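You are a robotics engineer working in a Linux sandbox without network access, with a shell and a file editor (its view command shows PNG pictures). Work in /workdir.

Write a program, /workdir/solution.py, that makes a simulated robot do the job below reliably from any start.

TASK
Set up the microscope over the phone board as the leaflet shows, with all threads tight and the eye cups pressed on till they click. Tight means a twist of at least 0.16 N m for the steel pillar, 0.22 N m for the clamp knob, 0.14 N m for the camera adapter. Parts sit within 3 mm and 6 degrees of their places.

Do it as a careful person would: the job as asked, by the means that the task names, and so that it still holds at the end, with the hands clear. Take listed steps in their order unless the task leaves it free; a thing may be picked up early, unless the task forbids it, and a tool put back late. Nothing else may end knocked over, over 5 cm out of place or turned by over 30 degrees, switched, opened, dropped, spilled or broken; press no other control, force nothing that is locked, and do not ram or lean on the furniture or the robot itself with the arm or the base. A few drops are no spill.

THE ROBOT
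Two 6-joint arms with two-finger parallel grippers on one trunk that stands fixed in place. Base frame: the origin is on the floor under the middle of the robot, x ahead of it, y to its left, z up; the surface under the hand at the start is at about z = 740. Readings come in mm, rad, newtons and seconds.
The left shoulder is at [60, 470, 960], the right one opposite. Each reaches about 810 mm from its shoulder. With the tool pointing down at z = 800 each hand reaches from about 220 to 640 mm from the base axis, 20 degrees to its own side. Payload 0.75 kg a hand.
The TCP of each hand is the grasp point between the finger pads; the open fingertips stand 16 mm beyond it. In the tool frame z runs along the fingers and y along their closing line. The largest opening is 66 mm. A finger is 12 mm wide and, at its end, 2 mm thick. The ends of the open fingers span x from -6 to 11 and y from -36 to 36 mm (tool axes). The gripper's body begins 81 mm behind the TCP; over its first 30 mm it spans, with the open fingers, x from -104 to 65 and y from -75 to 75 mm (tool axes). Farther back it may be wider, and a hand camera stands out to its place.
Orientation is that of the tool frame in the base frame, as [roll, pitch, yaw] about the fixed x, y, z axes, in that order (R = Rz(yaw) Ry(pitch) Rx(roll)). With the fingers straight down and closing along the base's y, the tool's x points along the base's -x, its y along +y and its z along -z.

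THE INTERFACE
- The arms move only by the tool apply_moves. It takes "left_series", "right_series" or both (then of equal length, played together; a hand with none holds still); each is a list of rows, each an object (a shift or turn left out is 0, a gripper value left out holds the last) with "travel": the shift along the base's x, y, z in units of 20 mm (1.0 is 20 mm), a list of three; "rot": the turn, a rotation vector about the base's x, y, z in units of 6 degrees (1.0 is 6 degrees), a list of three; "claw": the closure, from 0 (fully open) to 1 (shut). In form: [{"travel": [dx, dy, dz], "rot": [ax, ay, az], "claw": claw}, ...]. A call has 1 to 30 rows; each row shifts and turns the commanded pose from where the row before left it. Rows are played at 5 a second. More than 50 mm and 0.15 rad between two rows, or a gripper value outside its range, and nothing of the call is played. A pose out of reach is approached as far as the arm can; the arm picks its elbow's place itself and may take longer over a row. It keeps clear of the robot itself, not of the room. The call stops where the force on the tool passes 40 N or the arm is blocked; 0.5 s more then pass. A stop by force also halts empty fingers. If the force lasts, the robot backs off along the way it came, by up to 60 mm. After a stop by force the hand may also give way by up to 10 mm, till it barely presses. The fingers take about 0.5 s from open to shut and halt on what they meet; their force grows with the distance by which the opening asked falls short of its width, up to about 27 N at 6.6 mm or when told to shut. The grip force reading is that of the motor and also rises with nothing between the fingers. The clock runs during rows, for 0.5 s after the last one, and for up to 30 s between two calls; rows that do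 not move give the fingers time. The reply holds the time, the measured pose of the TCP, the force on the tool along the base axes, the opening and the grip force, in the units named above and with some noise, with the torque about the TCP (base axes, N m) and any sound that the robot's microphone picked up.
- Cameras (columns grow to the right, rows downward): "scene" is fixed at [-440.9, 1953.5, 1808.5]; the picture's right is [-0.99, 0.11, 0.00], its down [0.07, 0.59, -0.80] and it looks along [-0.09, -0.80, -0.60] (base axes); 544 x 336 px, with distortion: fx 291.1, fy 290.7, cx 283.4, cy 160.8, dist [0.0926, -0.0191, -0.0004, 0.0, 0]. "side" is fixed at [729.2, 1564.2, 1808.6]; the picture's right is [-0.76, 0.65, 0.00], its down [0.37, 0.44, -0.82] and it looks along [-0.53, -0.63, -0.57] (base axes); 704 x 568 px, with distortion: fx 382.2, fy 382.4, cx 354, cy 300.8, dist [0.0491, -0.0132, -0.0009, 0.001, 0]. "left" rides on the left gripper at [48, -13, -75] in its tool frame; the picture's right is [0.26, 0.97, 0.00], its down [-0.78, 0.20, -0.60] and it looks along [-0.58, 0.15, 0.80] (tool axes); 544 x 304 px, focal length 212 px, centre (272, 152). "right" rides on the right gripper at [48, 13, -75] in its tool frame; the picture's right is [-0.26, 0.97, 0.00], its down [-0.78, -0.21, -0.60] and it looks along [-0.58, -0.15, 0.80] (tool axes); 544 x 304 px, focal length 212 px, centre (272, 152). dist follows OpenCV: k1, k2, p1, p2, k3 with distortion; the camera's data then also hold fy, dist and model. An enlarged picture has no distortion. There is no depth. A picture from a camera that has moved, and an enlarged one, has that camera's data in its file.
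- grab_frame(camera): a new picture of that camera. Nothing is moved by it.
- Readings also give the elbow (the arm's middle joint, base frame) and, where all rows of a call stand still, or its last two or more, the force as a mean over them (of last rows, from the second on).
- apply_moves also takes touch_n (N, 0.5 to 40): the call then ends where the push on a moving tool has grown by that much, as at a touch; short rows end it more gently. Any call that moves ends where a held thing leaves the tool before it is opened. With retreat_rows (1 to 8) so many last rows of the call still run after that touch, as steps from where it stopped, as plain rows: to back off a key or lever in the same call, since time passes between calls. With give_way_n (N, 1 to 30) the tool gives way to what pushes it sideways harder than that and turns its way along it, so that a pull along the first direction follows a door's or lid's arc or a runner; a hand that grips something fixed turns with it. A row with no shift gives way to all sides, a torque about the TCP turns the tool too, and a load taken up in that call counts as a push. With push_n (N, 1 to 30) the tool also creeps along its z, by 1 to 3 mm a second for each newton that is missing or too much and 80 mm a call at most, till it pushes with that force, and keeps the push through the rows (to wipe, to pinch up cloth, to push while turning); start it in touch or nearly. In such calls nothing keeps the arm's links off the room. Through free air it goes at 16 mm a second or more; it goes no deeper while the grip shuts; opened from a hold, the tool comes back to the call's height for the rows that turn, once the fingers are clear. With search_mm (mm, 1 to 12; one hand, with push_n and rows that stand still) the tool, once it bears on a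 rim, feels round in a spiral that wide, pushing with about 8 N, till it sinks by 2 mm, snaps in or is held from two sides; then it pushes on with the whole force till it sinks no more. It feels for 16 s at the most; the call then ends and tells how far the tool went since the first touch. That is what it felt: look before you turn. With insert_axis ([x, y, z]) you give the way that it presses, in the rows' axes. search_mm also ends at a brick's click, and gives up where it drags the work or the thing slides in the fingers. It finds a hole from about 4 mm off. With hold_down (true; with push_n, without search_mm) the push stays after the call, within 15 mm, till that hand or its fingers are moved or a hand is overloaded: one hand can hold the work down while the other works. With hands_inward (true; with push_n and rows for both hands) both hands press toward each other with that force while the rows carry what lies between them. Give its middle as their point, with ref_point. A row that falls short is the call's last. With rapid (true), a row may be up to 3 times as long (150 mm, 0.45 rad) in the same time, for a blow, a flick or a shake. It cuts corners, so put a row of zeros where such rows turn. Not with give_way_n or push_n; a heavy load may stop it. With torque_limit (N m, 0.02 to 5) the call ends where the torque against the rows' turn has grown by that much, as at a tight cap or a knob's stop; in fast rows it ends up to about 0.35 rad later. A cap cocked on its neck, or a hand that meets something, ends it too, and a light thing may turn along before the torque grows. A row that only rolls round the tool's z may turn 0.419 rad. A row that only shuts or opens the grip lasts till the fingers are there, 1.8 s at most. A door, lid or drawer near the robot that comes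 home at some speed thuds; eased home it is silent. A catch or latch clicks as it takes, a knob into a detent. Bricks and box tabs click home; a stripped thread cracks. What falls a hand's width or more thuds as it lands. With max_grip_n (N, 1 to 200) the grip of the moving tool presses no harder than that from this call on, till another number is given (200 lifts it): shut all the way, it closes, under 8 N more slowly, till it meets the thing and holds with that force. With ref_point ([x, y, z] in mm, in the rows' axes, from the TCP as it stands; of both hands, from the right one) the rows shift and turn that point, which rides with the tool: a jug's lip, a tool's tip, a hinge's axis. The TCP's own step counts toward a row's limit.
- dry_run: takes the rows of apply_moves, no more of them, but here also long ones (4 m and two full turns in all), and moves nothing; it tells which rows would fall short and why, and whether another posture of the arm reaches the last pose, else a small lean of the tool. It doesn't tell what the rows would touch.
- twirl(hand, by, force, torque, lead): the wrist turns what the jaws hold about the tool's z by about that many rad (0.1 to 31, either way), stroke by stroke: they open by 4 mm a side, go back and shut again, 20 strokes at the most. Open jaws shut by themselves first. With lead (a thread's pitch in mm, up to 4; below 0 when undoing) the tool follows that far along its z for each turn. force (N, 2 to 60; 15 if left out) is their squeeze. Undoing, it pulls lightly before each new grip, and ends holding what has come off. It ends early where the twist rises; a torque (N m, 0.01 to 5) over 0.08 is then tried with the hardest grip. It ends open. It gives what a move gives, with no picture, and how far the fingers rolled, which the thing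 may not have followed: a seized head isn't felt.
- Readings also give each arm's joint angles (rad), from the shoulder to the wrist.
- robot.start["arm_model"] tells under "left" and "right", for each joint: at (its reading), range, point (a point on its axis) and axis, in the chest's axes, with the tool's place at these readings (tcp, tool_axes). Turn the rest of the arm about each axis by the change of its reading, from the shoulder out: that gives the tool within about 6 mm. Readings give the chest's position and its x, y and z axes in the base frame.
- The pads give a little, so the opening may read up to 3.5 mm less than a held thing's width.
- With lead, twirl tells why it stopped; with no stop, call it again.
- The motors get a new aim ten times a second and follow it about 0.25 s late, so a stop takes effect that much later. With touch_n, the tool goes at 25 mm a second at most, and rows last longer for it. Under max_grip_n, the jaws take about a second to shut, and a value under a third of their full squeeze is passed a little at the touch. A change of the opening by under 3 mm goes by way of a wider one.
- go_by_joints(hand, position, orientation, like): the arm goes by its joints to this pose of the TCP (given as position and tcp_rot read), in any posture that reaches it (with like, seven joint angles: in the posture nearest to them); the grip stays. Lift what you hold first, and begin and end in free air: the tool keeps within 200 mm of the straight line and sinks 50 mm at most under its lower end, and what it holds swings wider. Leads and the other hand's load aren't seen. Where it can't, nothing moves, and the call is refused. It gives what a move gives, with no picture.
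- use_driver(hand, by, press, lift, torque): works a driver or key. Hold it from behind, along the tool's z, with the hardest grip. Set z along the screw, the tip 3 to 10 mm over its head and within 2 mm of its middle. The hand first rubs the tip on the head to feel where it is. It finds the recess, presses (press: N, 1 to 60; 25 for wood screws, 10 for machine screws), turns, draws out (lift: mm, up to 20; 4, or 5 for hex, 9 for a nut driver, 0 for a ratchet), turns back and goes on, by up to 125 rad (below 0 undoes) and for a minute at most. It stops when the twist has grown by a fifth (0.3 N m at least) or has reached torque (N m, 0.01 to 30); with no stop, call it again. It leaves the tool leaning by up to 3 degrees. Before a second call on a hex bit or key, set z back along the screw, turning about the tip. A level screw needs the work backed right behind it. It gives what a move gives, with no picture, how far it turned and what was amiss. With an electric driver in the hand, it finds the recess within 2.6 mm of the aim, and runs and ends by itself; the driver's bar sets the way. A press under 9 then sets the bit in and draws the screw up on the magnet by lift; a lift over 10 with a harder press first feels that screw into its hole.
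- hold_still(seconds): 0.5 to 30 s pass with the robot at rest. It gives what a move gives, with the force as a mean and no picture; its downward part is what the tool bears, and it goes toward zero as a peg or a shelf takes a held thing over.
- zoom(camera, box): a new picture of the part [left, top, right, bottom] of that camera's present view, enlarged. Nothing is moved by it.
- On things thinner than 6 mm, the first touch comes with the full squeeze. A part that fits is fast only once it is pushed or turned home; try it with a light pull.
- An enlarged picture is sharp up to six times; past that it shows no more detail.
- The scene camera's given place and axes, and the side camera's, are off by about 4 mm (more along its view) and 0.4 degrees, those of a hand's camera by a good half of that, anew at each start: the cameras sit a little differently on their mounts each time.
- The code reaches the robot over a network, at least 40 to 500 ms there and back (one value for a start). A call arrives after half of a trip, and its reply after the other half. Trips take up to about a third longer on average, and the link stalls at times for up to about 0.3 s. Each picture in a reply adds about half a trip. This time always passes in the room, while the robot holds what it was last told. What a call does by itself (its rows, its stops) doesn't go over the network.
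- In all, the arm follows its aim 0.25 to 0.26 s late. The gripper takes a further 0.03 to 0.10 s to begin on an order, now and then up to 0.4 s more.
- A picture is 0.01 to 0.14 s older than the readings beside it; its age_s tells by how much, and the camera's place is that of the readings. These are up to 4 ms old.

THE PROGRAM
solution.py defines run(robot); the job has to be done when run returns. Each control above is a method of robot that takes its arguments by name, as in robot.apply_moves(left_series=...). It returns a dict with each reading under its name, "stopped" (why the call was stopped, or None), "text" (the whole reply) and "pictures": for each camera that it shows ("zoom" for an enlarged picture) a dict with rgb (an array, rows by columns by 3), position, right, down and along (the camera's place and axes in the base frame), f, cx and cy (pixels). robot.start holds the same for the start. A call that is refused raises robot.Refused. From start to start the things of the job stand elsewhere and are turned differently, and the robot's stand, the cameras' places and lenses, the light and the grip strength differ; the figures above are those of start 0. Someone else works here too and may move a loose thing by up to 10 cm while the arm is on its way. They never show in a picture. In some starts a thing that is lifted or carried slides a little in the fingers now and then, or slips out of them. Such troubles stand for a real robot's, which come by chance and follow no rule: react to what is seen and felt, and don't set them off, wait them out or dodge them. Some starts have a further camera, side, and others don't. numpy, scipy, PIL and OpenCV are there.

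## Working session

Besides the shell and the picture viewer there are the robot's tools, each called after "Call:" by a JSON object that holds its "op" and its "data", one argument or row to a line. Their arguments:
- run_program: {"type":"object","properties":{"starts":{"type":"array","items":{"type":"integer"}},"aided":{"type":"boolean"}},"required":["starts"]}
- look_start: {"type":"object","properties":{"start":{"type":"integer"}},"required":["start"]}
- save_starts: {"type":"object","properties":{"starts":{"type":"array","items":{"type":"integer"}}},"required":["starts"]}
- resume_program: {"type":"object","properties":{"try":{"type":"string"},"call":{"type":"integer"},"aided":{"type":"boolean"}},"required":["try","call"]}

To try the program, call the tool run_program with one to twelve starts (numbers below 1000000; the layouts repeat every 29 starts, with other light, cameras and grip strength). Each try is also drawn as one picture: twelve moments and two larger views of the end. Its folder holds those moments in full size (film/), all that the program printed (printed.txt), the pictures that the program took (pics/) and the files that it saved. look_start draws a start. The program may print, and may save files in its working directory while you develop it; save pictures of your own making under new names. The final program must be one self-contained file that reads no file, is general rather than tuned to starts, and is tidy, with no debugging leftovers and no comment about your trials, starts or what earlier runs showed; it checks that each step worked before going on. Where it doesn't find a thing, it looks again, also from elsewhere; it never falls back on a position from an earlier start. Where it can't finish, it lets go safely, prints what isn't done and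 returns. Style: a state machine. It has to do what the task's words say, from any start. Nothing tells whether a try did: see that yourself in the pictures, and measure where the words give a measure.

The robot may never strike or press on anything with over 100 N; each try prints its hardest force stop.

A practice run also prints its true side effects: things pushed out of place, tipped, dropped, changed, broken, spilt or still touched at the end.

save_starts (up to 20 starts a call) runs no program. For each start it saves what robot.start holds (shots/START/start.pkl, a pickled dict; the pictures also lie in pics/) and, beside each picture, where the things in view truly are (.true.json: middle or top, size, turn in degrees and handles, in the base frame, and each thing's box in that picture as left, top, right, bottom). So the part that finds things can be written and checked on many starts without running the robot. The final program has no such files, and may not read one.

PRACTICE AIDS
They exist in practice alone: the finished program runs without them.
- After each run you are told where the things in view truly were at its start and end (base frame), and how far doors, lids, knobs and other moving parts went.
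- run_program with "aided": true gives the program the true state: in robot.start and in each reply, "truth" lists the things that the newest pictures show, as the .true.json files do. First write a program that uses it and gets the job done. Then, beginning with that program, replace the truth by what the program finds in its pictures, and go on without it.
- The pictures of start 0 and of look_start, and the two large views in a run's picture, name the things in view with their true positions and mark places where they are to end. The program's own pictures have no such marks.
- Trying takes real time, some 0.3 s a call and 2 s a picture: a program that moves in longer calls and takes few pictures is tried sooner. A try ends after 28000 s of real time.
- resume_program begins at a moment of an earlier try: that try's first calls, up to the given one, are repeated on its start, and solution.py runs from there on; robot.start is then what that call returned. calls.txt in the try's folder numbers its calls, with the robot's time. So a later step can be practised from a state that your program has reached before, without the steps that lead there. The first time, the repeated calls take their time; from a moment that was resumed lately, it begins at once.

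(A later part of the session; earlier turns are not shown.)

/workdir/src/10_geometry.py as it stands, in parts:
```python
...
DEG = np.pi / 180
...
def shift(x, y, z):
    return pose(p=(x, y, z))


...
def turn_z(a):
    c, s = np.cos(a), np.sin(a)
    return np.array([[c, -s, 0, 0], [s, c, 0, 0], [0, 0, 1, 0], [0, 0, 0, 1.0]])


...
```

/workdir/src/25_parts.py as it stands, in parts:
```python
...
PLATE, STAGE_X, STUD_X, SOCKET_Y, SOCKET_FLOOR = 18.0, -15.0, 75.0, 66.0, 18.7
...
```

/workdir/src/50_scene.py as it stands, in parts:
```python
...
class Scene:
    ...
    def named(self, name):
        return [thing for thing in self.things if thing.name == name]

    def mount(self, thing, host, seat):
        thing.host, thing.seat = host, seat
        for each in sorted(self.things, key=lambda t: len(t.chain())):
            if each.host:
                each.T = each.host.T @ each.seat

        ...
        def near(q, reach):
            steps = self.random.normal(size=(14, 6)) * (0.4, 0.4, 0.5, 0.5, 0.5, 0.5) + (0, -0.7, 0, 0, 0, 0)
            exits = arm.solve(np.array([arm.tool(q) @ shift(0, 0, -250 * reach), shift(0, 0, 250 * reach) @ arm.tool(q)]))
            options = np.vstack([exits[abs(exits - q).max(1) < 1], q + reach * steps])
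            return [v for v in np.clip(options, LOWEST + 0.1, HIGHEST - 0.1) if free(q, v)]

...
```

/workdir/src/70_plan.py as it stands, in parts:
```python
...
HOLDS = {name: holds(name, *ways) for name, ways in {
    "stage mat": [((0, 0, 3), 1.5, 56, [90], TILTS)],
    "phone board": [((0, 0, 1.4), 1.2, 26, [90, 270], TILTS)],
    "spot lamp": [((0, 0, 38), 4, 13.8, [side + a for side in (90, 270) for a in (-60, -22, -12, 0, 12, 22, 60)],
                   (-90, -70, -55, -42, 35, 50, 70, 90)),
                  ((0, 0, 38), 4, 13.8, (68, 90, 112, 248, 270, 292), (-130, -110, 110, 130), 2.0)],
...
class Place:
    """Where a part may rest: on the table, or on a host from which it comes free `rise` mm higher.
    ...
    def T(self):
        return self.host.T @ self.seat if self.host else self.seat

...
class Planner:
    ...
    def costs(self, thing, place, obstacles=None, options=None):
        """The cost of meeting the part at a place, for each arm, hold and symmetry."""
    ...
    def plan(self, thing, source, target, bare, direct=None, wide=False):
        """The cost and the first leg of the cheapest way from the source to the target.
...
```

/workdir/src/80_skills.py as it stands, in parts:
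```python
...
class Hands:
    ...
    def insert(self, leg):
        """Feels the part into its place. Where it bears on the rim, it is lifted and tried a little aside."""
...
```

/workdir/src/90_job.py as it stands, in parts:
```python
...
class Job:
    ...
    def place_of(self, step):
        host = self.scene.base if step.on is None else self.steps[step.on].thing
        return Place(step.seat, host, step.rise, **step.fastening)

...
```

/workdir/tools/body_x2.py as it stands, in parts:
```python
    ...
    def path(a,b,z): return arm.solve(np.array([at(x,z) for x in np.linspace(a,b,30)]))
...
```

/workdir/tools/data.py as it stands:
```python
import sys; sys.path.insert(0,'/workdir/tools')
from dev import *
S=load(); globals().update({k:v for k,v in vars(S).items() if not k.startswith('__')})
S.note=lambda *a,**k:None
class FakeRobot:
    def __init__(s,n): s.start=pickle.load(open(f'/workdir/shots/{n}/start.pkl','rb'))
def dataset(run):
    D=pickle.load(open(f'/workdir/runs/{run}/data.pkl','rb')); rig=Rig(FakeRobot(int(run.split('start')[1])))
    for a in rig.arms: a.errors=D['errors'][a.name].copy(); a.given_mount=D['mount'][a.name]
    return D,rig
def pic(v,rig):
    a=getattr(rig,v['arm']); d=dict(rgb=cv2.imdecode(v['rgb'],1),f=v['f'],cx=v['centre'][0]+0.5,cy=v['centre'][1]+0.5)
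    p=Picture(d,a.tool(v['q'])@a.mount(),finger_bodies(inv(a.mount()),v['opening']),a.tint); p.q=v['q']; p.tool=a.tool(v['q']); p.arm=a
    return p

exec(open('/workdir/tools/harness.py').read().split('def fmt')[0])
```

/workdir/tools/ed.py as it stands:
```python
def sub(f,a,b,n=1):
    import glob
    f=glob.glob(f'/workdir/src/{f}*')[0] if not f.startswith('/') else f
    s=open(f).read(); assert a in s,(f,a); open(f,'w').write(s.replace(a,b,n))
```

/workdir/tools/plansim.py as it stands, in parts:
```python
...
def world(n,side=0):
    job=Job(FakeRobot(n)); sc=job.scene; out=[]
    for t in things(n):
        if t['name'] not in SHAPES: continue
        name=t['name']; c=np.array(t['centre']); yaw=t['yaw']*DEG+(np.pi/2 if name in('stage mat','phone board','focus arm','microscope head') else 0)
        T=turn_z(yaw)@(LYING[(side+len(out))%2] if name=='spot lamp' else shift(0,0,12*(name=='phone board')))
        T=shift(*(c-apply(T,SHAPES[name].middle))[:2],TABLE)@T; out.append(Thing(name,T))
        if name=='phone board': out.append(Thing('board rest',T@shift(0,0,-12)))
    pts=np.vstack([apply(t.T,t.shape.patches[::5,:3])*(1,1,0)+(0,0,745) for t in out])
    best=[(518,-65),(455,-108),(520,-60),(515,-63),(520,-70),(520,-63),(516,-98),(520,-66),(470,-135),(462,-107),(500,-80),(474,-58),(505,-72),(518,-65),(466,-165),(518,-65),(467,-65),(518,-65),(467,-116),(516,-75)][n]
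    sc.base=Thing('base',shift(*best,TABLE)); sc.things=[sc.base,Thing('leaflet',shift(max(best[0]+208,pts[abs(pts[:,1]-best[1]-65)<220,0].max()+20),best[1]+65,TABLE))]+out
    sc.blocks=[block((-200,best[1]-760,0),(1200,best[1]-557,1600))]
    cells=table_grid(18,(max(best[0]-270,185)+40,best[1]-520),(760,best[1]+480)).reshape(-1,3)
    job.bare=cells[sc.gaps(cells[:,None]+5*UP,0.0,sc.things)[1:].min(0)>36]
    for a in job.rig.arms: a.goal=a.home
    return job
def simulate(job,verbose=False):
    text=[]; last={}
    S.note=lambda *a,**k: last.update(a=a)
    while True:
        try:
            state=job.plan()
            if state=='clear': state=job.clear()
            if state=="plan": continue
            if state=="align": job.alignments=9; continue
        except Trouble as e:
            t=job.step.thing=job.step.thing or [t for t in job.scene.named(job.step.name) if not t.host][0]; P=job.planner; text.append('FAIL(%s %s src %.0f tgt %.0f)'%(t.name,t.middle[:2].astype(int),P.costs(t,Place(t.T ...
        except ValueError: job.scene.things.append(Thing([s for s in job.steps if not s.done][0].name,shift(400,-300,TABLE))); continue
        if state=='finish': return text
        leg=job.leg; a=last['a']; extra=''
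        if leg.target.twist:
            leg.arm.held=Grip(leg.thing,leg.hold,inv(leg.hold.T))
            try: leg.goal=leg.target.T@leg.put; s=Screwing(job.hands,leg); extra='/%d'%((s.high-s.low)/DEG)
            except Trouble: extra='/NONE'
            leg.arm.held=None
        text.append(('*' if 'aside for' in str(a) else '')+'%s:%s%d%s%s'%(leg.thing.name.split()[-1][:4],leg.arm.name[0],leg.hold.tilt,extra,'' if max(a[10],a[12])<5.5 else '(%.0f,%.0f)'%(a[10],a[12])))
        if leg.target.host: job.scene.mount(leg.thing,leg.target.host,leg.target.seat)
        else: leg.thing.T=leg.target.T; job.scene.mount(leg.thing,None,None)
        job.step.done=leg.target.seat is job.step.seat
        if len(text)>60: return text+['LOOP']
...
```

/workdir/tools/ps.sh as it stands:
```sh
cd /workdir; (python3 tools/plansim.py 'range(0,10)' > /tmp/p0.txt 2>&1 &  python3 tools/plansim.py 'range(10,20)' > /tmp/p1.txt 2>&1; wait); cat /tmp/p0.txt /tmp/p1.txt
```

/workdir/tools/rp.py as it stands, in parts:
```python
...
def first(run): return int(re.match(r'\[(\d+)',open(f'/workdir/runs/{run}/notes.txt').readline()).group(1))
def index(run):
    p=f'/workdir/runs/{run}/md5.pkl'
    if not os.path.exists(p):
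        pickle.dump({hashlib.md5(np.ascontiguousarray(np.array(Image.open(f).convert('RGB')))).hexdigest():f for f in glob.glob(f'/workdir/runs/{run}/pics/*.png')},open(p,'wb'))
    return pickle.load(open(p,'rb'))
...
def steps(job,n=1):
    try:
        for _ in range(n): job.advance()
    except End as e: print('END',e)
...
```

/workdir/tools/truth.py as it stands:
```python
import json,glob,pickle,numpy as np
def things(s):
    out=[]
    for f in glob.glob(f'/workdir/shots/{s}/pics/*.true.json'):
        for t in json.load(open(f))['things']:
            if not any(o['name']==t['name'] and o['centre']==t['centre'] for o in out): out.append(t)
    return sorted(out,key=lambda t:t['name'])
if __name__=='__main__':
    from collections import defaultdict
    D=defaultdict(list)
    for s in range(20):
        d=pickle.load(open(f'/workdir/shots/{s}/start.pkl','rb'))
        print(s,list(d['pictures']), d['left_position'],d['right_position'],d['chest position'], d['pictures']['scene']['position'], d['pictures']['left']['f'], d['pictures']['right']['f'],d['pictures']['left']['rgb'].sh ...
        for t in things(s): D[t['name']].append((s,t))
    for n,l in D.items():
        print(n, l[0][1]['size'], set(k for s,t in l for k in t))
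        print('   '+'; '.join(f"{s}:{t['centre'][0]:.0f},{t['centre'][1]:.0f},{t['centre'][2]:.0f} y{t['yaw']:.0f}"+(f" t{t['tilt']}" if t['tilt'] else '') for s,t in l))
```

```bash
cd /workdir; sed -i 's/except ValueError:/except (ValueError,IndexError):/' tools/plansim.py; cat > /tmp/a.py <<'E'
import sys; sys.path.insert(0,'/workdir/tools')
from plansim import *
job=world(0); sc=job.scene; P=job.planner
lamps=sc.named('spot lamp'); far=max(lamps,key=lambda t:t.T[0,3]); near=min(lamps,key=lambda t:t.T[0,3])
H=HOLDS['spot lamp']
def az(h): 
    z=h.T[:3,2]; return int(round(np.arctan2(-z[1],-z[0])/DEG)),h.tilt
for y in (66,-66):
  for a in range(4):
    pl=Place(shift(STAGE_X,y,SOCKET_FLOOR)@turn_z(a*np.pi/2),sc.base,15.3)
    c=P.costs(near,pl).min(2)
    print(y,a*90,'R',[az(H[h])+(round(c[0,h]),) for h in np.flatnonzero(c[0]<12)],'L',[az(H[h])+(round(c[1,h]),) for h in np.flatnonzero(c[1]<12)])
c=P.costs(near,Place(near.T)).min(2); print(near.T[2,1],[az(H[h])+(round(c[0,h]),) for h in np.flatnonzero(c[0]<20)])
E
tools/py /tmp/a.py
```

```text
66 0 R [(-150, 50, 1), (-150, 70, 2), (-150, -55, 1), (-150, -42, 1), (-102, -55, 11), (-78, -55, 11)] L [(102, -55, 1), (112, -55, 1), (150, -55, 1), (150, -42, 1), (78, 70, 9), (90, 70, 1), (102, 70, 1), (112, 70, 1), (150, 50, 1), (150, 70, 2)]
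66 90 R [(78, -55, 1), (102, -55, 0), (112, -55, 1), (90, 70, 2), (102, 70, 2), (112, 70, 2), (150, 50, 2)] L [(30, -55, 2), (68, -55, 1), (78, -55, 0), (102, -55, 1), (30, 70, 2), (68, 70, 2), (78, 70, 2), (90, 70, 2), (102, 70, 4)]
66 180 R [(30, -55, 1), (78, -55, 11), (102, -55, 11), (30, 70, 2)] L [(-102, 70, 9), (-90, 70, 1), (-78, 70, 1), (-68, 70, 1), (-30, 70, 2), (-78, -55, 1), (-68, -55, 1), (-30, -55, 1)]
66 270 R [(-90, 70, 2), (-78, 70, 2), (-68, 70, 2), (-102, -55, 1), (-78, -55, 0), (-68, -55, 1)] L [(-150, 50, 2), (-150, 70, 2), (-112, 70, 2), (-102, 70, 2), (-90, 70, 2), (-78, 70, 4), (-150, -55, 2), (-150, -42, 1), (-112, -55, 1), (-102, -55, 0), (-78, -55, 1)]
-66 0 R [(-78, 70, 1), (-68, 70, 2), (150, -55, 0), (150, -42, 0), (-78, -55, 1), (-68, -55, 1), (150, 50, 0), (150, 70, 2)] L [(112, -55, 1), (112, 70, 3)]
-66 90 R [(-150, 50, 0), (68, -55, 2), (-150, -55, 1), (-150, -42, 0), (68, 70, 3)] L [(30, 70, 4)]
-66 180 R [(102, -55, 1), (112, -55, 1), (-30, 70, 2), (102, 70, 1), (112, 70, 2), (-30, -55, 0)] L [(-68, 70, 3), (-68, -55, 1)]
-66 270 R [(30, -55, 1), (-112, 70, 3), (-112, -55, 2)] L [(-150, 50, 1), (-150, 70, 4)]
0.9986295347545738 [(78, -70, 5), (102, -90, 4), (112, -90, 11), (78, 70, 7), (102, 90, 5), (112, 90, 18)]
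```

```bash
cd /workdir; cat > /tmp/e.py <<'E'
from ed import sub
sub('70','''[side + a for side in (90, 270) for a in (-60, -22, -12, 0, 12, 22, 60)],
                   (-90, -70, -55, -42, 35, 50, 70, 90)),
                  ((0, 0, 38), 4, 13.8, (68, 90, 112, 248, 270, 292), (-130, -110, 110, 130), 2.0)],''','''(68, 78, 90, 102, 112, 248, 258, 270, 282, 292),
                   (-90, -70, -55, -42, 35, 50, 60, 70, 90)),
                  ((0, 0, 38), 4, 13.8, [*range(-50, 51, 10), *range(130, 231, 10)], (-55, -42, 50, 70)),
                  ((0, 0, 38), 4, 13.8, (75, 90, 105, 255, 270, 285), (-130, -110, 110, 130), 2.0)],''')
sub('90','''        """Chooses the next carry. Of two like parts and their two places, the handiest pair comes first."""''','''        """Chooses the next carry."""''')
sub('90','''            cost, leg, self.step = min(ways, key=lambda way: way[0])
            if cost < Planner.STOP + 4:
                break
''','''            cost, leg, self.step = self.first_of(ways)
            if cost < Planner.STOP + 4:
                break
''')
sub('90','''    def engaged(self''','''    @staticmethod
    def first_of(ways):
        """Two like parts are paired with their two places so that both get there. One that needs stops
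        on its way goes first, while there is more room; otherwise the handier one does."""
        if len(ways) == 4:
            ways = min((ways[::3], ways[1:3]), key=lambda pair: sum(min(way[0], 70) for way in pair))
        ways = sorted(ways, key=lambda way: way[0])
        return ways[-1] if 20 < ways[-1][0] < np.inf else ways[0]

    def engaged(self''')
sub('90','''        for direct in (True, threaded or None):
            ways = [self.planner.plan(thing, Place(thing.seat, thing.host, step.rise) if thing.host else Place(thing.T),
                                      self.place_of(step), self.bare, direct) + (step,) for step, thing in pairs]
            cost, leg, self.step = self.first_of(ways)
            if cost < Planner.STOP + 4:
                break
''','''        cost, leg, self.step = self.first_of([
            self.planner.plan(thing, Place(thing.seat, thing.host, step.rise) if thing.host else Place(thing.T),
                              self.place_of(step), self.bare, threaded or None) + (step,) for step, thing in pairs])
''')
E
tools/py /tmp/e.py;  time bash tools/ps.sh | sed 's/pill:.*came/…/'
```

```text
0 [518 -65] 23 28s mat:r12 boar:l0 boar:r12 lamp:r-90 lamp:l70 lamp:r50 lamp:r60(7,1) …:r35 eyep:r0 eyep:r15 cup:r0 cup:r0
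1 [ 455 -108] 20 17s *coll:r45 mat:l0 mat:r22 boar:l42(2,9) lamp:r70 lamp:r70 …:r25 eyep:r0 eyep:r0 cup:r0 cup:r12
2 [520 -60] 20 20s mat:l0 mat:r12 boar:l0 boar:r12 lamp:r60(7,0) FAIL(spot lamp [ 268 -239] src 2 tgt 0) …:r35 eyep:r0 eyep:r15 cup:r0 cup:r22
3 [515 -63] 21 18s *head:r12 mat:l0 mat:r12 boar:l42(2,10) lamp:r70 lamp:r60(8,1) …:r35 eyep:r0 eyep:r0 cup:r0 cup:r0
4 [520 -70] 22 22s mat:l0 mat:r12 boar:r32(2,6) lamp:r90(9,8) lamp:r70 lamp:r70 …:r35 eyep:r0 eyep:r15 cup:r0 cup:r12
5 [520 -63] 20 9s mat:r12 boar:r42(2,6) lamp:r70 lamp:r70 …:r35 eyep:r0 eyep:r55 cup:r0 cup:r12
6 [516 -98] 20 12s mat:r0 boar:l0 boar:r12 lamp:r70 lamp:r90 lamp:r70 …:r35 eyep:r0 eyep:r25 cup:r0 cup:r12
7 [520 -66] 21 11s *coll:r45(9,2) mat:l0 mat:r12 boar:l0 boar:r12 lamp:r70 lamp:r70 …:r35 eyep:r0 eyep:r15 cup:r0 cup:r0
8 [ 470 -135] 19 8s *eyep:r35 mat:r0 boar:l0 boar:r0 lamp:r70 lamp:r70 …:r15 eyep:r0 eyep:r15 cup:r0 cup:r-25
9 [ 462 -107] 21 15s mat:l42(3,6) boar:l0 boar:r0 lamp:r60(6,1) lamp:r90 lamp:r70 …:r25 eyep:r0 eyep:r15 cup:r0 cup:r12
10 [500 -80] 20 12s mat:l0 mat:r0 boar:l0 boar:r0 lamp:r70 lamp:r70 …:r35 eyep:r0 eyep:r15 cup:r12 cup:r22
11 [474 -58] 19 11s mat:l-25(3,6) boar:l-25(3,8) lamp:r70 lamp:r70 …:r35 eyep:r0 eyep:r15 cup:r0 cup:r12
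12 [505 -72] 19 17s mat:r42 boar:l42(2,10) lamp:r70 lamp:r-55(8,0) …:r35 eyep:r0 eyep:r15 cup:r0 cup:r0
13 [518 -65] 21 15s *coll:r48(12,1) mat:r32 boar:l0 boar:r12 lamp:r70 lamp:r70 …:r35 eyep:r0 eyep:r0 cup:r0 cup:r0
14 [ 466 -165] 18 15s mat:r0 boar:r-25 lamp:r70 lamp:r70(6,2) …:r15 eyep:r0 eyep:r0 cup:r0 cup:r0
15 [518 -65] 24 17s mat:l0 mat:r12 boar:l0 boar:r12 lamp:r70 lamp:r-90 lamp:r70 …:r35 eyep:r0 eyep:r0 cup:r0 cup:r32
16 [467 -65] 17 9s mat:r0 boar:l32(2,8) lamp:r70 lamp:r70 …:r25 eyep:r0 eyep:r15 cup:r0 cup:r12
17 [518 -65] 20 11s mat:r32 boar:l0 boar:r12 lamp:r70 lamp:r60(6,1) …:r35 eyep:r0 eyep:r15 cup:r0 cup:r0
18 [ 467 -116] 21 17s mat:r12 boar:r22 lamp:r-55(8,0) lamp:r70 lamp:r-55(7,3) …:r25 eyep:r0 eyep:r15 cup:r0 cup:r12
19 [516 -75] 20 11s mat:l0 mat:r12 boar:l0 boar:r12 lamp:r70 lamp:r70 …:r35 eyep:r0 eyep:r0 cup:r0 cup:r22
real	2m41.751s
user	4m49.007s
sys	0m3.001s
```

```bash
cd /workdir; sed -i 's/LYING\[(side+len(out))%2\]/LYING[side]/' tools/plansim.py; cat > /tmp/a.py <<'E'
import sys; sys.path.insert(0,'/workdir/tools')
from plansim import *
S.note=lambda *a,**k:None
for n in eval(sys.argv[1]):
  for side in (0,1):
    job=world(n,side); sc=job.scene; P=job.planner; job.cleared=True
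    for s in job.steps[:2]:
        s.thing=sc.named(s.name)[0]; sc.mount(s.thing,job.place_of(s).host,s.seat); s.done=True
    text=[]; t=time.time()
    while not (job.steps[2].done and job.steps[3].done) and len(text)<12:
        try: job.plan()
        except Exception as e: text.append('FAIL '+str(e)[:20]); break
        leg=job.leg; a=leg.info; z=leg.hold.T[:3,2]
        text.append('%s%d/%d(%.0f;%.0f,%.0f)%s'%(leg.arm.name[0],leg.hold.tilt,round(np.arctan2(-z[1],-z[0])/DEG),a[8],a[10],a[12],'T' if not leg.target.host else 'LR'[int(leg.target.seat[1,3]<0)]))
        if leg.target.host: sc.mount(leg.thing,leg.target.host,leg.target.seat)
        else: leg.thing.T=leg.target.T; sc.mount(leg.thing,None,None)
        job.step.done=leg.target.seat is job.step.seat
    print(n,side,'%.0fs'%(time.time()-t),' '.join(text),flush=True)
E
cp /tmp/a.py tools/lamps.py; (tools/py /tmp/a.py 'range(10)' > /tmp/p0.txt 2>&1 & tools/py /tmp/a.py 'range(10,20)' > /tmp/p1.txt 2>&1; wait); cat /tmp/p0.txt /tmp/p1.txt
```

```text
0 0 32s r110/90(33;3,2)T l70/90(18;2,3)L l50/-180(3;0,2)L FAIL no way was found to 
0 1 14s r60/-102(20;7,4)L r50/-160(1;1,0)R r90/-90(17;3,2)T r70/-90(5;2,2)L
1 0 6s r70/90(6;2,3)R r70/90(29;2,5)L l50/0(14;0,2)L l60/-102(4;0,2)L
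1 1 6s r70/-90(17;2,5)R r50/-150(2;1,0)R r90/-78(18;3,3)T r70/-90(6;2,3)L
2 0 10s r70/90(6;3,2)R FAIL no way was found to 
2 1 7s r90/-90(28;2,2)T r70/-90(17;2,4)R r-55/-20(3;1,1)L r70/-102(17;4,4)R r50/160(1;0,1)R
3 0 13s r90/90(27;2,2)T l70/90(17;2,2)L l50/-180(4;1,2)L r70/78(8;5,2)R
3 1 7s r60/-102(11;9,1)L r70/-90(30;2,4)R r50/-130(15;0,4)R r50/140(3;0,2)R
4 0 18s r-90/68(30;9,8)T r70/90(5;2,2)R r90/78(31;3,3)T l70/90(19;2,5)L l50/-170(4;1,2)L
4 1 15s r90/-68(40;9,8)T r70/-102(16;4,3)R r50/160(1;0,0)R r90/-78(17;3,3)T r70/-90(5;2,2)L
5 0 5s r70/78(16;4,3)R r50/0(1;0,0)L r-90/90(16;2,2)T r70/90(5;2,2)R
5 1 5s r70/-90(5;2,2)L r70/-102(17;5,3)R r50/160(1;0,0)R
6 0 7s r-90/90(27;2,2)T l70/90(16;2,3)L r60/-112(3;1,1)L r90/102(19;3,3)T r70/90(6;2,3)R
6 1 11s r70/-90(30;2,2)T l70/-90(19;2,3)L r60/102(6;2,4)R r70/-102(8;5,2)L
7 0 6s r70/90(5;2,2)R r70/90(27;2,2)T l70/90(16;2,2)L l50/-180(3;0,2)L
7 1 4s r70/-78(8;5,2)L r70/-90(15;2,4)R r50/170(1;0,0)R
8 0 5s r70/90(7;2,3)R r70/90(29;3,4)L r50/160(15;1,2)L l50/170(4;0,3)L
8 1 4s r70/-90(6;2,2)L r70/-102(17;4,3)R r50/160(1;0,0)R
9 0 14s r90/90(26;2,2)T l70/90(15;2,2)L r-55/-68(3;1,1)L r110/90(21;3,2)T r70/90(6;2,3)R
9 1 7s r60/-102(8;6,1)L r60/-102(20;7,2)R r-42/-130(3;0,2)R
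10 0 7s r70/90(7;4,2)R r90/90(27;2,2)T l70/90(17;2,2)L l50/-180(4;0,2)L
10 1 5s r70/-90(6;2,3)L r70/-90(17;2,4)R r-42/-140(2;1,1)R
11 0 10s r70/90(5;2,2)R r70/90(31;3,4)L r50/170(16;2,2)L l50/-160(4;1,3)L
11 1 5s r90/-90(28;2,2)T r70/-90(17;2,4)R r50/-140(3;1,2)R r70/-90(5;2,2)L
12 0 4s r70/90(27;3,2)T l70/90(16;2,2)L l50/-180(4;0,2)L r70/90(7;3,3)R
12 1 8s r90/-90(26;2,2)T l70/-90(16;2,2)L r-55/68(3;1,1)R r-55/-78(10;8,0)L
13 0 12s r70/78(8;5,2)R r-90/90(33;2,2)T l70/78(21;4,4)L l50/170(5;0,3)L
13 1 4s r70/-90(5;2,2)L r70/-102(17;4,3)R r50/160(1;0,0)R
14 0 6s r70/90(8;3,5)R r70/90(18;4,4)L r-42/-140(2;1,1)L
14 1 6s r70/-102(9;6,2)L r70/-90(15;2,3)R r50/170(1;0,0)R
15 0 5s r70/90(6;2,3)R r70/90(29;2,4)L l60/102(15;1,2)L l50/-180(4;0,2)L
15 1 11s r-90/-90(31;4,2)T l70/-90(18;2,5)L r-55/68(3;1,0)R r-90/-90(16;2,2)T r70/-90(5;2,2)L
16 0 3s r60/102(21;6,6)L r50/0(1;0,0)L r70/90(7;2,4)R
16 1 3s r60/-102(22;7,4)L r-42/160(3;1,2)R r70/-90(5;2,2)L
17 0 5s r60/102(10;8,1)R r70/90(30;2,4)L r50/170(15;1,3)L l50/-180(4;0,2)L
17 1 5s r70/-90(14;3,2)R r50/170(1;0,0)R r90/-90(17;3,2)T r70/-90(6;2,2)L
18 0 12s r-55/102(25;8,2)R r-55/40(6;2,3)L r70/78(15;5,9)R
18 1 19s r90/-90(23;3,2)T r-55/-102(11;7,3)L r70/-90(31;2,6)R r50/-130(15;1,3)R r50/140(3;1,1)R
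19 0 5s r90/90(27;3,2)T l70/90(16;2,2)L r60/-102(3;2,1)L r70/90(9;4,4)R
19 1 4s r70/-90(28;2,2)T l70/-90(18;2,2)L r60/102(5;2,2)R r70/-90(6;3,2)L
```

```bash
cd /workdir && wc -l src/* && cat tools/lamps.py && cat src/70_plan.py
```

```text
   117 src/10_geometry.py
   251 src/20_shape.py
   158 src/25_parts.py
   383 src/30_vision.py
   259 src/40_arm.py
   143 src/50_scene.py
    82 src/55_calibration.py
   221 src/60_survey.py
   246 src/70_plan.py
   459 src/80_skills.py
   404 src/90_job.py
  2723 total
import sys; sys.path.insert(0,'/workdir/tools')
from plansim import *
S.note=lambda *a,**k:None
for n in eval(sys.argv[1]):
  for side in (0,1):
    job=world(n,side); sc=job.scene; P=job.planner; job.cleared=True
    for s in job.steps[:2]:
        s.thing=sc.named(s.name)[0]; sc.mount(s.thing,job.place_of(s).host,s.seat); s.done=True
    text=[]; t=time.time()
    while not (job.steps[2].done and job.steps[3].done) and len(text)<12:
        try: job.plan()
        except Exception as e: text.append('FAIL '+str(e)[:20]); break
        leg=job.leg; a=leg.info; z=leg.hold.T[:3,2]
        text.append('%s%d/%d(%.0f;%.0f,%.0f)%s'%(leg.arm.name[0],leg.hold.tilt,round(np.arctan2(-z[1],-z[0])/DEG),a[8],a[10],a[12],'T' if not leg.target.host else 'LR'[int(leg.target.seat[1,3]<0)]))
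        if leg.target.host: sc.mount(leg.thing,leg.target.host,leg.target.seat)
        else: leg.thing.T=leg.target.T; sc.mount(leg.thing,None,None)
        job.step.done=leg.target.seat is job.step.seat
    print(n,side,'%.0fs'%(time.time()-t),' '.join(text),flush=True)


# --------------------------------------------------------------------------
# Planning: how to hold each part, and by which stops it gets to its place
# --------------------------------------------------------------------------

class Hold:
    """A way to hold a part: the tool's pose in the part's frame, and the width between the pads."""

    def __init__(self, point, bite, width, azimuth, tilt, dislike=0.0):
        pad = (3.6 + 3 * np.sign(tilt) * (bite < 3), 0, TIP - bite)
        self.T = shift(*point) @ turn_z(azimuth * DEG) @ turn_y((180 - tilt) * DEG) @ shift(*-np.array(pad))
        self.point, self.pad, self.width, self.tilt = np.array(point, float), shift(*pad), width, tilt
        self.opening = min(OPEN, width + 18, 1.6 * width)
        self.cost, self.firm = (tilt / (25 if bite < 3 else 70)) ** 2 + 0.6 * (tilt < 0) + dislike, dislike < 2


def holds(name, *ways):
    """Those of the given ways at which the hand fits round the part."""
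    every = [Hold(point, bite, width, azimuth, tilt, *more) for point, bite, width, azimuths, tilts, *more in ways
             for azimuth in azimuths for tilt in tilts]

    def fits(hold):
        finger = np.vstack([FINGER_BALLS + (0, width / 2 + 0.6, 0, 0) for width in (hold.width, hold.opening)])
        balls = np.vstack([finger, finger * (1, -1, 1, 1), PALM_BALLS, (48, 0, -80, 28)])
        return (SHAPES[name].distance(apply(hold.T, balls[:, :3])) > balls[:, 3]).all()
    return [hold for hold in every if fits(hold)]


TILTS, STEEP = (-40, -25, -12, 0, 12, 22, 32, 42), (-35, -20, 0, 15, 25, 35, 45, 55)
FALLEN = (-135, -90, -60, -45, 48, 65, 90, 135, 180)
HOLDS = {name: holds(name, *ways) for name, ways in {
    "stage mat": [((0, 0, 3), 1.5, 56, [90], TILTS)],
    "phone board": [((0, 0, 1.4), 1.2, 26, [90, 270], TILTS)],
    "spot lamp": [((0, 0, 38), 4, 13.8, (68, 78, 90, 102, 112, 248, 258, 270, 282, 292),
                   (-90, -70, -55, -42, 35, 50, 60, 70, 90)),
                  ((0, 0, 38), 4, 13.8, [*range(-50, 51, 10), *range(130, 231, 10)], (-55, -42, 50, 70)),
                  ((0, 0, 38), 4, 13.8, (75, 90, 105, 255, 270, 285), (-130, -110, 110, 130), 2.0)],
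    "steel pillar": [((0, 0, 85), 10, 28, [0], (33, 39, 45, 52)), ((0, 0, 140), 6, 19.9, [0], (0, 30, 55, 63, 70), 2.0),
                     ((0, 0, 70), 6, 28, [0], (-90, -60, 60, 75, 90, 115), 2.0)],
    "red collar": [((0, 0, 12), 7, 36, [0], STEEP), ((0, 0, 12), 5, 36, [0], FALLEN, 2.0)],
    "focus arm": [((-14, 0, 30), 5, 32, [0, 180], TILTS),
                  ((0, 0, 24), 9, 36, [-30, -15, 15, 30, 150, 165, 195, 210], TILTS, 1.9),
                  ((-14, 0, 19), 4, 32, [0, 180], FALLEN, 2.0)]
    + [((-37, y, 22), 7, 30, [90, 270], (-25, 22, 42, 90), 6.0) for y in (27.5, -27.5)],
    "brass washer": [((0, 0, 2.2), 1.3, 32, [0], TILTS)],
    "clamp knob": [((0, 0, 15.5), 5, 39.6, [0], STEEP), ((0, 0, 16), 4, 39.6, [0], FALLEN, 2.0)],
    "microscope head": [((14, 0, 80), 10, 55.2, [0, 180], TILTS), ((PORT_X, 0, 103.5), 4, 25.8, range(0, 360, 30), TILTS),
                        ((0, 0, 34), 6, 49.6, range(0, 360, 45), (-90, 65, 90), 2.0),
                        ((14, 0, 74), 8, 55.2, [0, 180], FALLEN, 2.0)],
    "camera adapter": [((0, 0, 19), 8, 30, [0], STEEP), ((0, 0, 19), 5, 30, [0], FALLEN, 2.0)],
    "blue camera": [((0, 0, 34), 8, 38, [0], STEEP), ((0, 0, 34), 5, 38, [0], FALLEN, 2.0)],
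    "eyepiece": [((0, 0, 33), 7, 30, [0], STEEP), ((0, 0, 33), 5, 30, [0], FALLEN, 2.0)],
    "eye cup": [((0, 0, 12), 3.5, 36, [0], TILTS), ((0, 0, 11), 3.5, 36, [0], FALLEN, 2.0)],
}.items()}
GUIDES = holds("microscope head", ((14, 0, 80), 10, 55.2, [0, 180], TILTS),
               ((PORT_X, 0, 125), 8, 30, range(0, 360, 15), (60, 68, 76, 84), 2.0))
SPIN = 15 * DEG
BACK = 45.0


def symmetries(name):
    turns = np.arange(24) * SPIN if name in ROUND else [0, np.pi] if name == "stage mat" else [0]
    return np.array([turn_z(a) for a in turns])


class Place:
    """Where a part may rest: on the table, or on a host from which it comes free `rise` mm higher.
    A thread takes it at the height `catch`."""

    def __init__(self, seat, host=None, rise=0.0, catch=0.0, pitch=0.0, twist=0.0, click=False):
        self.seat, self.host, self.rise = seat, host, rise
        self.catch, self.pitch, self.twist, self.click = catch, pitch, twist, click

    @property
    def T(self):
        return self.host.T @ self.seat if self.host else self.seat

    @property
    def shallow(self):
        return self.rise < 4

    def lifted(self, height):
        """The change of pose that draws a part off this place."""
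        return pose(p=height * (self.T[:3, 2] if self.host else UP))


class Leg:
    """One carry. `pick` and `put` are the turns about its own axis at which the part is met."""

    def __init__(self, thing, arm, hold, source, pick, target, put):
        self.thing, self.arm, self.hold = thing, arm, hold
        self.source, self.pick, self.target, self.put = source, pick, target, put
        self.goal, self.tries, self.fast = target.T @ put, 0, not (target.twist or target.click)

    def tool(self, height, side=(0, 0)):
        """The tool's pose that has the held part so far off its goal."""
        return self.goal @ shift(*side, height) @ inv(self.arm.held.T)

    def foot(self, tool=None):
        """Where the held part is, seen from its goal."""
        return (inv(self.goal) @ (self.arm.tool() if tool is None else tool) @ self.arm.held.T)[:3, 3]

    def comply(self):
        """Moves the goal most of the way to where the place has pushed and tilted the part."""
        level = shift(0, 0, self.foot()[2])
        miss = offset(self.goal @ level, self.arm.tool() @ self.arm.held.T)
        self.goal = self.goal @ level @ nudge(miss * (0.6, 0.6, 0, 0.3, 0.3, 0)) @ inv(level)


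def swings(scene, arm, thing, hold, seat, catch):
    """From each of 72 turns round a thread's axis: how far the hand can swing clockwise, and how far back."""
    turns, free = np.array([turn_z(k * SPIN / 3) for k in range(72)]), np.ones(72, bool)
    for height in (0, catch):
        q = arm.solve(seat @ shift(0, 0, height) @ turns @ hold.T)
        free &= (leeway(q) > 0.12) & (abs(q - np.roll(q, 1, 0)).max(1) < 0.45)
        free &= scene.gaps(*arm.balls(q, hold.opening), scene.obstacles(thing)).min(0) > 2
    return [np.cumprod([np.roll(free, way * k) for k in range(1, 37)], axis=0).sum(0) * SPIN / 3 for way in (1, -1)]


class Planner:
    STOP = 5.0

    def __init__(self, rig, scene):
        self.arms, self.scene, self.failures = rig.arms, scene, []

    def awkwardness(self, arm, tools, opening, obstacles):
        """A cost for each row of tool poses; infinite where one is out of reach or in the way of something."""
        q = arm.solve(tools)
        free = leeway(q).min(1)
        cost = np.where((free > 0.06) & (abs(np.diff(q, axis=1)).max((1, 2)) < 1.3), 4 * np.exp(-abs(free) / 0.13), np.inf)
        good = np.isfinite(cost)
        if good.any():
            gaps = self.scene.gaps(*arm.balls(q[good].reshape(-1, 6), opening), obstacles)
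            gaps = gaps.reshape(len(gaps), good.sum(), -1).min(2)
            cost[good] += np.where(gaps > -2, 3 * np.exp(-np.maximum(gaps, 0) / 6) - 4 * np.minimum(gaps, 0), np.inf).sum(0)
        for failed, T in self.failures:
            cost += 6 * (failed is arm) * (abs(tools[:, 0] - T) * (1, 1, 1, 0.015) < 0.3).all((1, 2))
        return cost

    def costs(self, thing, place, obstacles=None, options=None):
        """The cost of meeting the part at a place, for each arm, hold and symmetry."""
        obstacles = obstacles or self.scene.obstacles(thing)
        options, turns = options or HOLDS[thing.name], symmetries(thing.name)
        tools = place.T @ turns @ np.array([hold.T for hold in options])[:, None]
        tools = np.stack([tools @ shift(0, 0, -BACK), tools, place.lifted(place.rise + 25) @ tools], 2)
        costs = np.zeros((len(self.arms),) + tools.shape[:2])
        for opening in {hold.opening for hold in options}:
            same = np.array([hold.opening == opening for hold in options])
            for k, arm in enumerate(self.arms):
                cost = self.awkwardness(arm, tools[same].reshape(-1, 3, 4, 4), opening, obstacles)
                costs[k, same] = cost.reshape(-1, len(turns))
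        return costs

    def ends(self, thing, target):
        """Like costs, but for building the part in: that takes a firm hold, and room to swing for a thread."""
        costs = self.costs(thing, target) + np.array([0, 2.0])[:, None, None]
        costs[:, [not hold.firm for hold in HOLDS[thing.name]]] = np.inf
        for k, h in zip(*np.nonzero(np.isfinite(costs.min(2)) & bool(target.twist))):
            swing = swings(self.scene, self.arms[k], thing, HOLDS[thing.name][h], target.T, target.catch)[0][::3]
            costs[k, h] += np.where(swing < 40 * DEG, np.inf, 12 / np.clip(swing, 0.1, 3) - 4)
        return costs

    def aside(self, leg, bare):
        """A leg that takes the held part to the handiest free spot on the table."""
        actual, k = copy.copy(leg.hold), self.arms.index(leg.arm)
        actual.T = inv(leg.arm.held.T)
        places = [place for place in self.stops(leg.thing, bare, [leg.arm], leg.thing.name in ROUND) if not place.host]
        costs = np.array([self.costs(leg.thing, place, options=[actual])[k, 0] for place in places])
        if not np.isfinite(costs).any():
            raise Trouble(f"there is nowhere to put the {leg.thing.name} down")
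        stop, turn = np.unravel_index(costs.argmin(), costs.shape)
        return Leg(leg.thing, leg.arm, leg.hold, leg.source, leg.pick, places[stop], symmetries(leg.thing.name)[turn])

    def guide(self, head, target):
        """The handiest way to grip the mounted head and move it to its place."""
        def cost(way):
            arm, hold = way
            tools = np.array([[head.T @ hold.T @ shift(0, 0, -back) for back in (BACK, BACK / 2, 0)]])
            return self.awkwardness(arm, tools, hold.opening, self.scene.obstacles(head))[0] + hold.cost
        arm, hold = min(itertools.product(self.arms, GUIDES), key=cost)
        if not np.isfinite(cost((arm, hold))):
            raise Trouble("the head cannot be gripped")
        note("guide", arm.name, hold.width, hold.tilt, GUIDES.index(hold), cost((arm, hold)))  # DEV
        return Leg(head, arm, hold, Place(head.seat, head.host), EYE, target, EYE)

    def stops(self, thing, bare, arms, wide=False):
        """Places where the part may be put down on its way, in reach of the given arms; a `wide` choice
        has more of them, and tighter ones."""
        count, least = (24, 10) if wide else (12 if thing.name in ROUND else 7, 16)
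        rest = LYING[int(thing.T[2, 1] < 0)] if thing.name == "spot lamp" else EYE
        turns = [0] if thing.name in ROUND else range(0, 180 if thing.name == "stage mat" else 360, 30)
        rests = resting(thing.name, [rest], turns)
        if thing.name in ROUND and thing.T[2, 2] < 0.5:
            rests = np.vstack([rests, resting(thing.name, filter(lying, toppled(thing.name)), range(0, 360, 45))])
        reach = np.max([np.linalg.norm(bare - arm.shoulder, axis=1) for arm in arms], axis=0)
        bare, reach = bare[reach < 730], reach[reach < 730]
        patches, others = thing.shape.patches[::5, :3], self.scene.obstacles(thing)
        room = np.array([self.scene.gaps(bare[:, None] + apply(T, patches), 0.0, others)[1:].min(0, initial=Scene.FAR)
                         for T in rests])
        merit = np.minimum(room.max(0), 40) - 0.15 * abs(reach - 520) - 0.5 * np.maximum(280 - bare[:, 0], 0)
        merit[room.max(0) < least] = -np.inf
        places = []
        for _ in range(count):
            if merit.max(initial=-np.inf) > -np.inf:
                k = merit.argmax()
                merit[np.linalg.norm(bare - bare[k], axis=1) < 45] = -np.inf
                places += [Place(pose(p=bare[k]) @ T) for T in rests[room[:, k] >= least]]
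        if thing.name == "spot lamp":
            base = self.scene.base
            for y in (SOCKET_Y, -SOCKET_Y):
                seat = shift(STAGE_X, y, SOCKET_FLOOR)
                if not any(t.host is base and t is not thing and norm(t.seat[:3, 3] - seat[:3, 3]) < 5
                           for t in self.scene.things):
                    places += [Place(seat @ turn_z(a * np.pi / 2), base, 15.3) for a in range(4)]
        return places

    def plan(self, thing, source, target, bare, direct=None, wide=False):
        """The cost and the first leg of the cheapest way from the source to the target.
        `direct` says whether the part must, or must not, get there in one carry."""
        own = np.array([hold.cost for hold in HOLDS[thing.name]]) + np.array([[0.0], [0.3]])
        at_source, at_target = self.costs(thing, source), self.ends(thing, target)
        picks, puts = at_source.min(2) + own, at_target.min(2) + own
        places, costs = [target], [at_target]
        roundabout = (picks + puts - own).min() > puts.min() + self.STOP + 2
        if np.isfinite(picks.min()) and not direct and (roundabout or direct is False):
            arms = [self.arms[ends.min(1).argmin()] for ends in (picks, puts)]
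            places += self.stops(thing, bare, arms, wide) + (self.stops(thing, bare, arms[1:]) if wide else [])
            costs += [self.costs(thing, place) + 2.0 * bool(place.host) for place in places[1:]]
        least = np.array([cost.min(2) for cost in costs]).reshape(len(places), -1)
        hops = np.array([(row + least + own.ravel()).min(1) for row in least]) + self.STOP
        onward = np.r_[0, np.full(len(places) - 1, np.inf)]
        for _ in range(3):
            onward = np.minimum(onward, (hops + onward).min(1))
        totals = picks.ravel() + least + onward[:, None]
        if direct is False:
            totals[0] = np.inf
        if totals.min() > 30 and not (direct or wide):
            return self.plan(thing, source, target, bare, direct, True)
        stop, way = np.unravel_index(totals.argmin(), totals.shape)
        k, h = np.unravel_index(way, own.shape)
        turns = symmetries(thing.name)
        leg = Leg(thing, self.arms[k], HOLDS[thing.name][h], source, turns[at_source[k, h].argmin()],
                  places[stop], turns[costs[stop][k, h].argmin()])
        leg.info = ("plan", thing.name, self.arms[k].name, "tilt", HOLDS[thing.name][h].tilt, "hold", h, "total", totals.min(), "pick", at_source[k, h].min(), "put", costs[stop][k, h].min(), "stop", stop, places[stop].T[:3, 3])  # DEV
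        return totals.min(), leg
```

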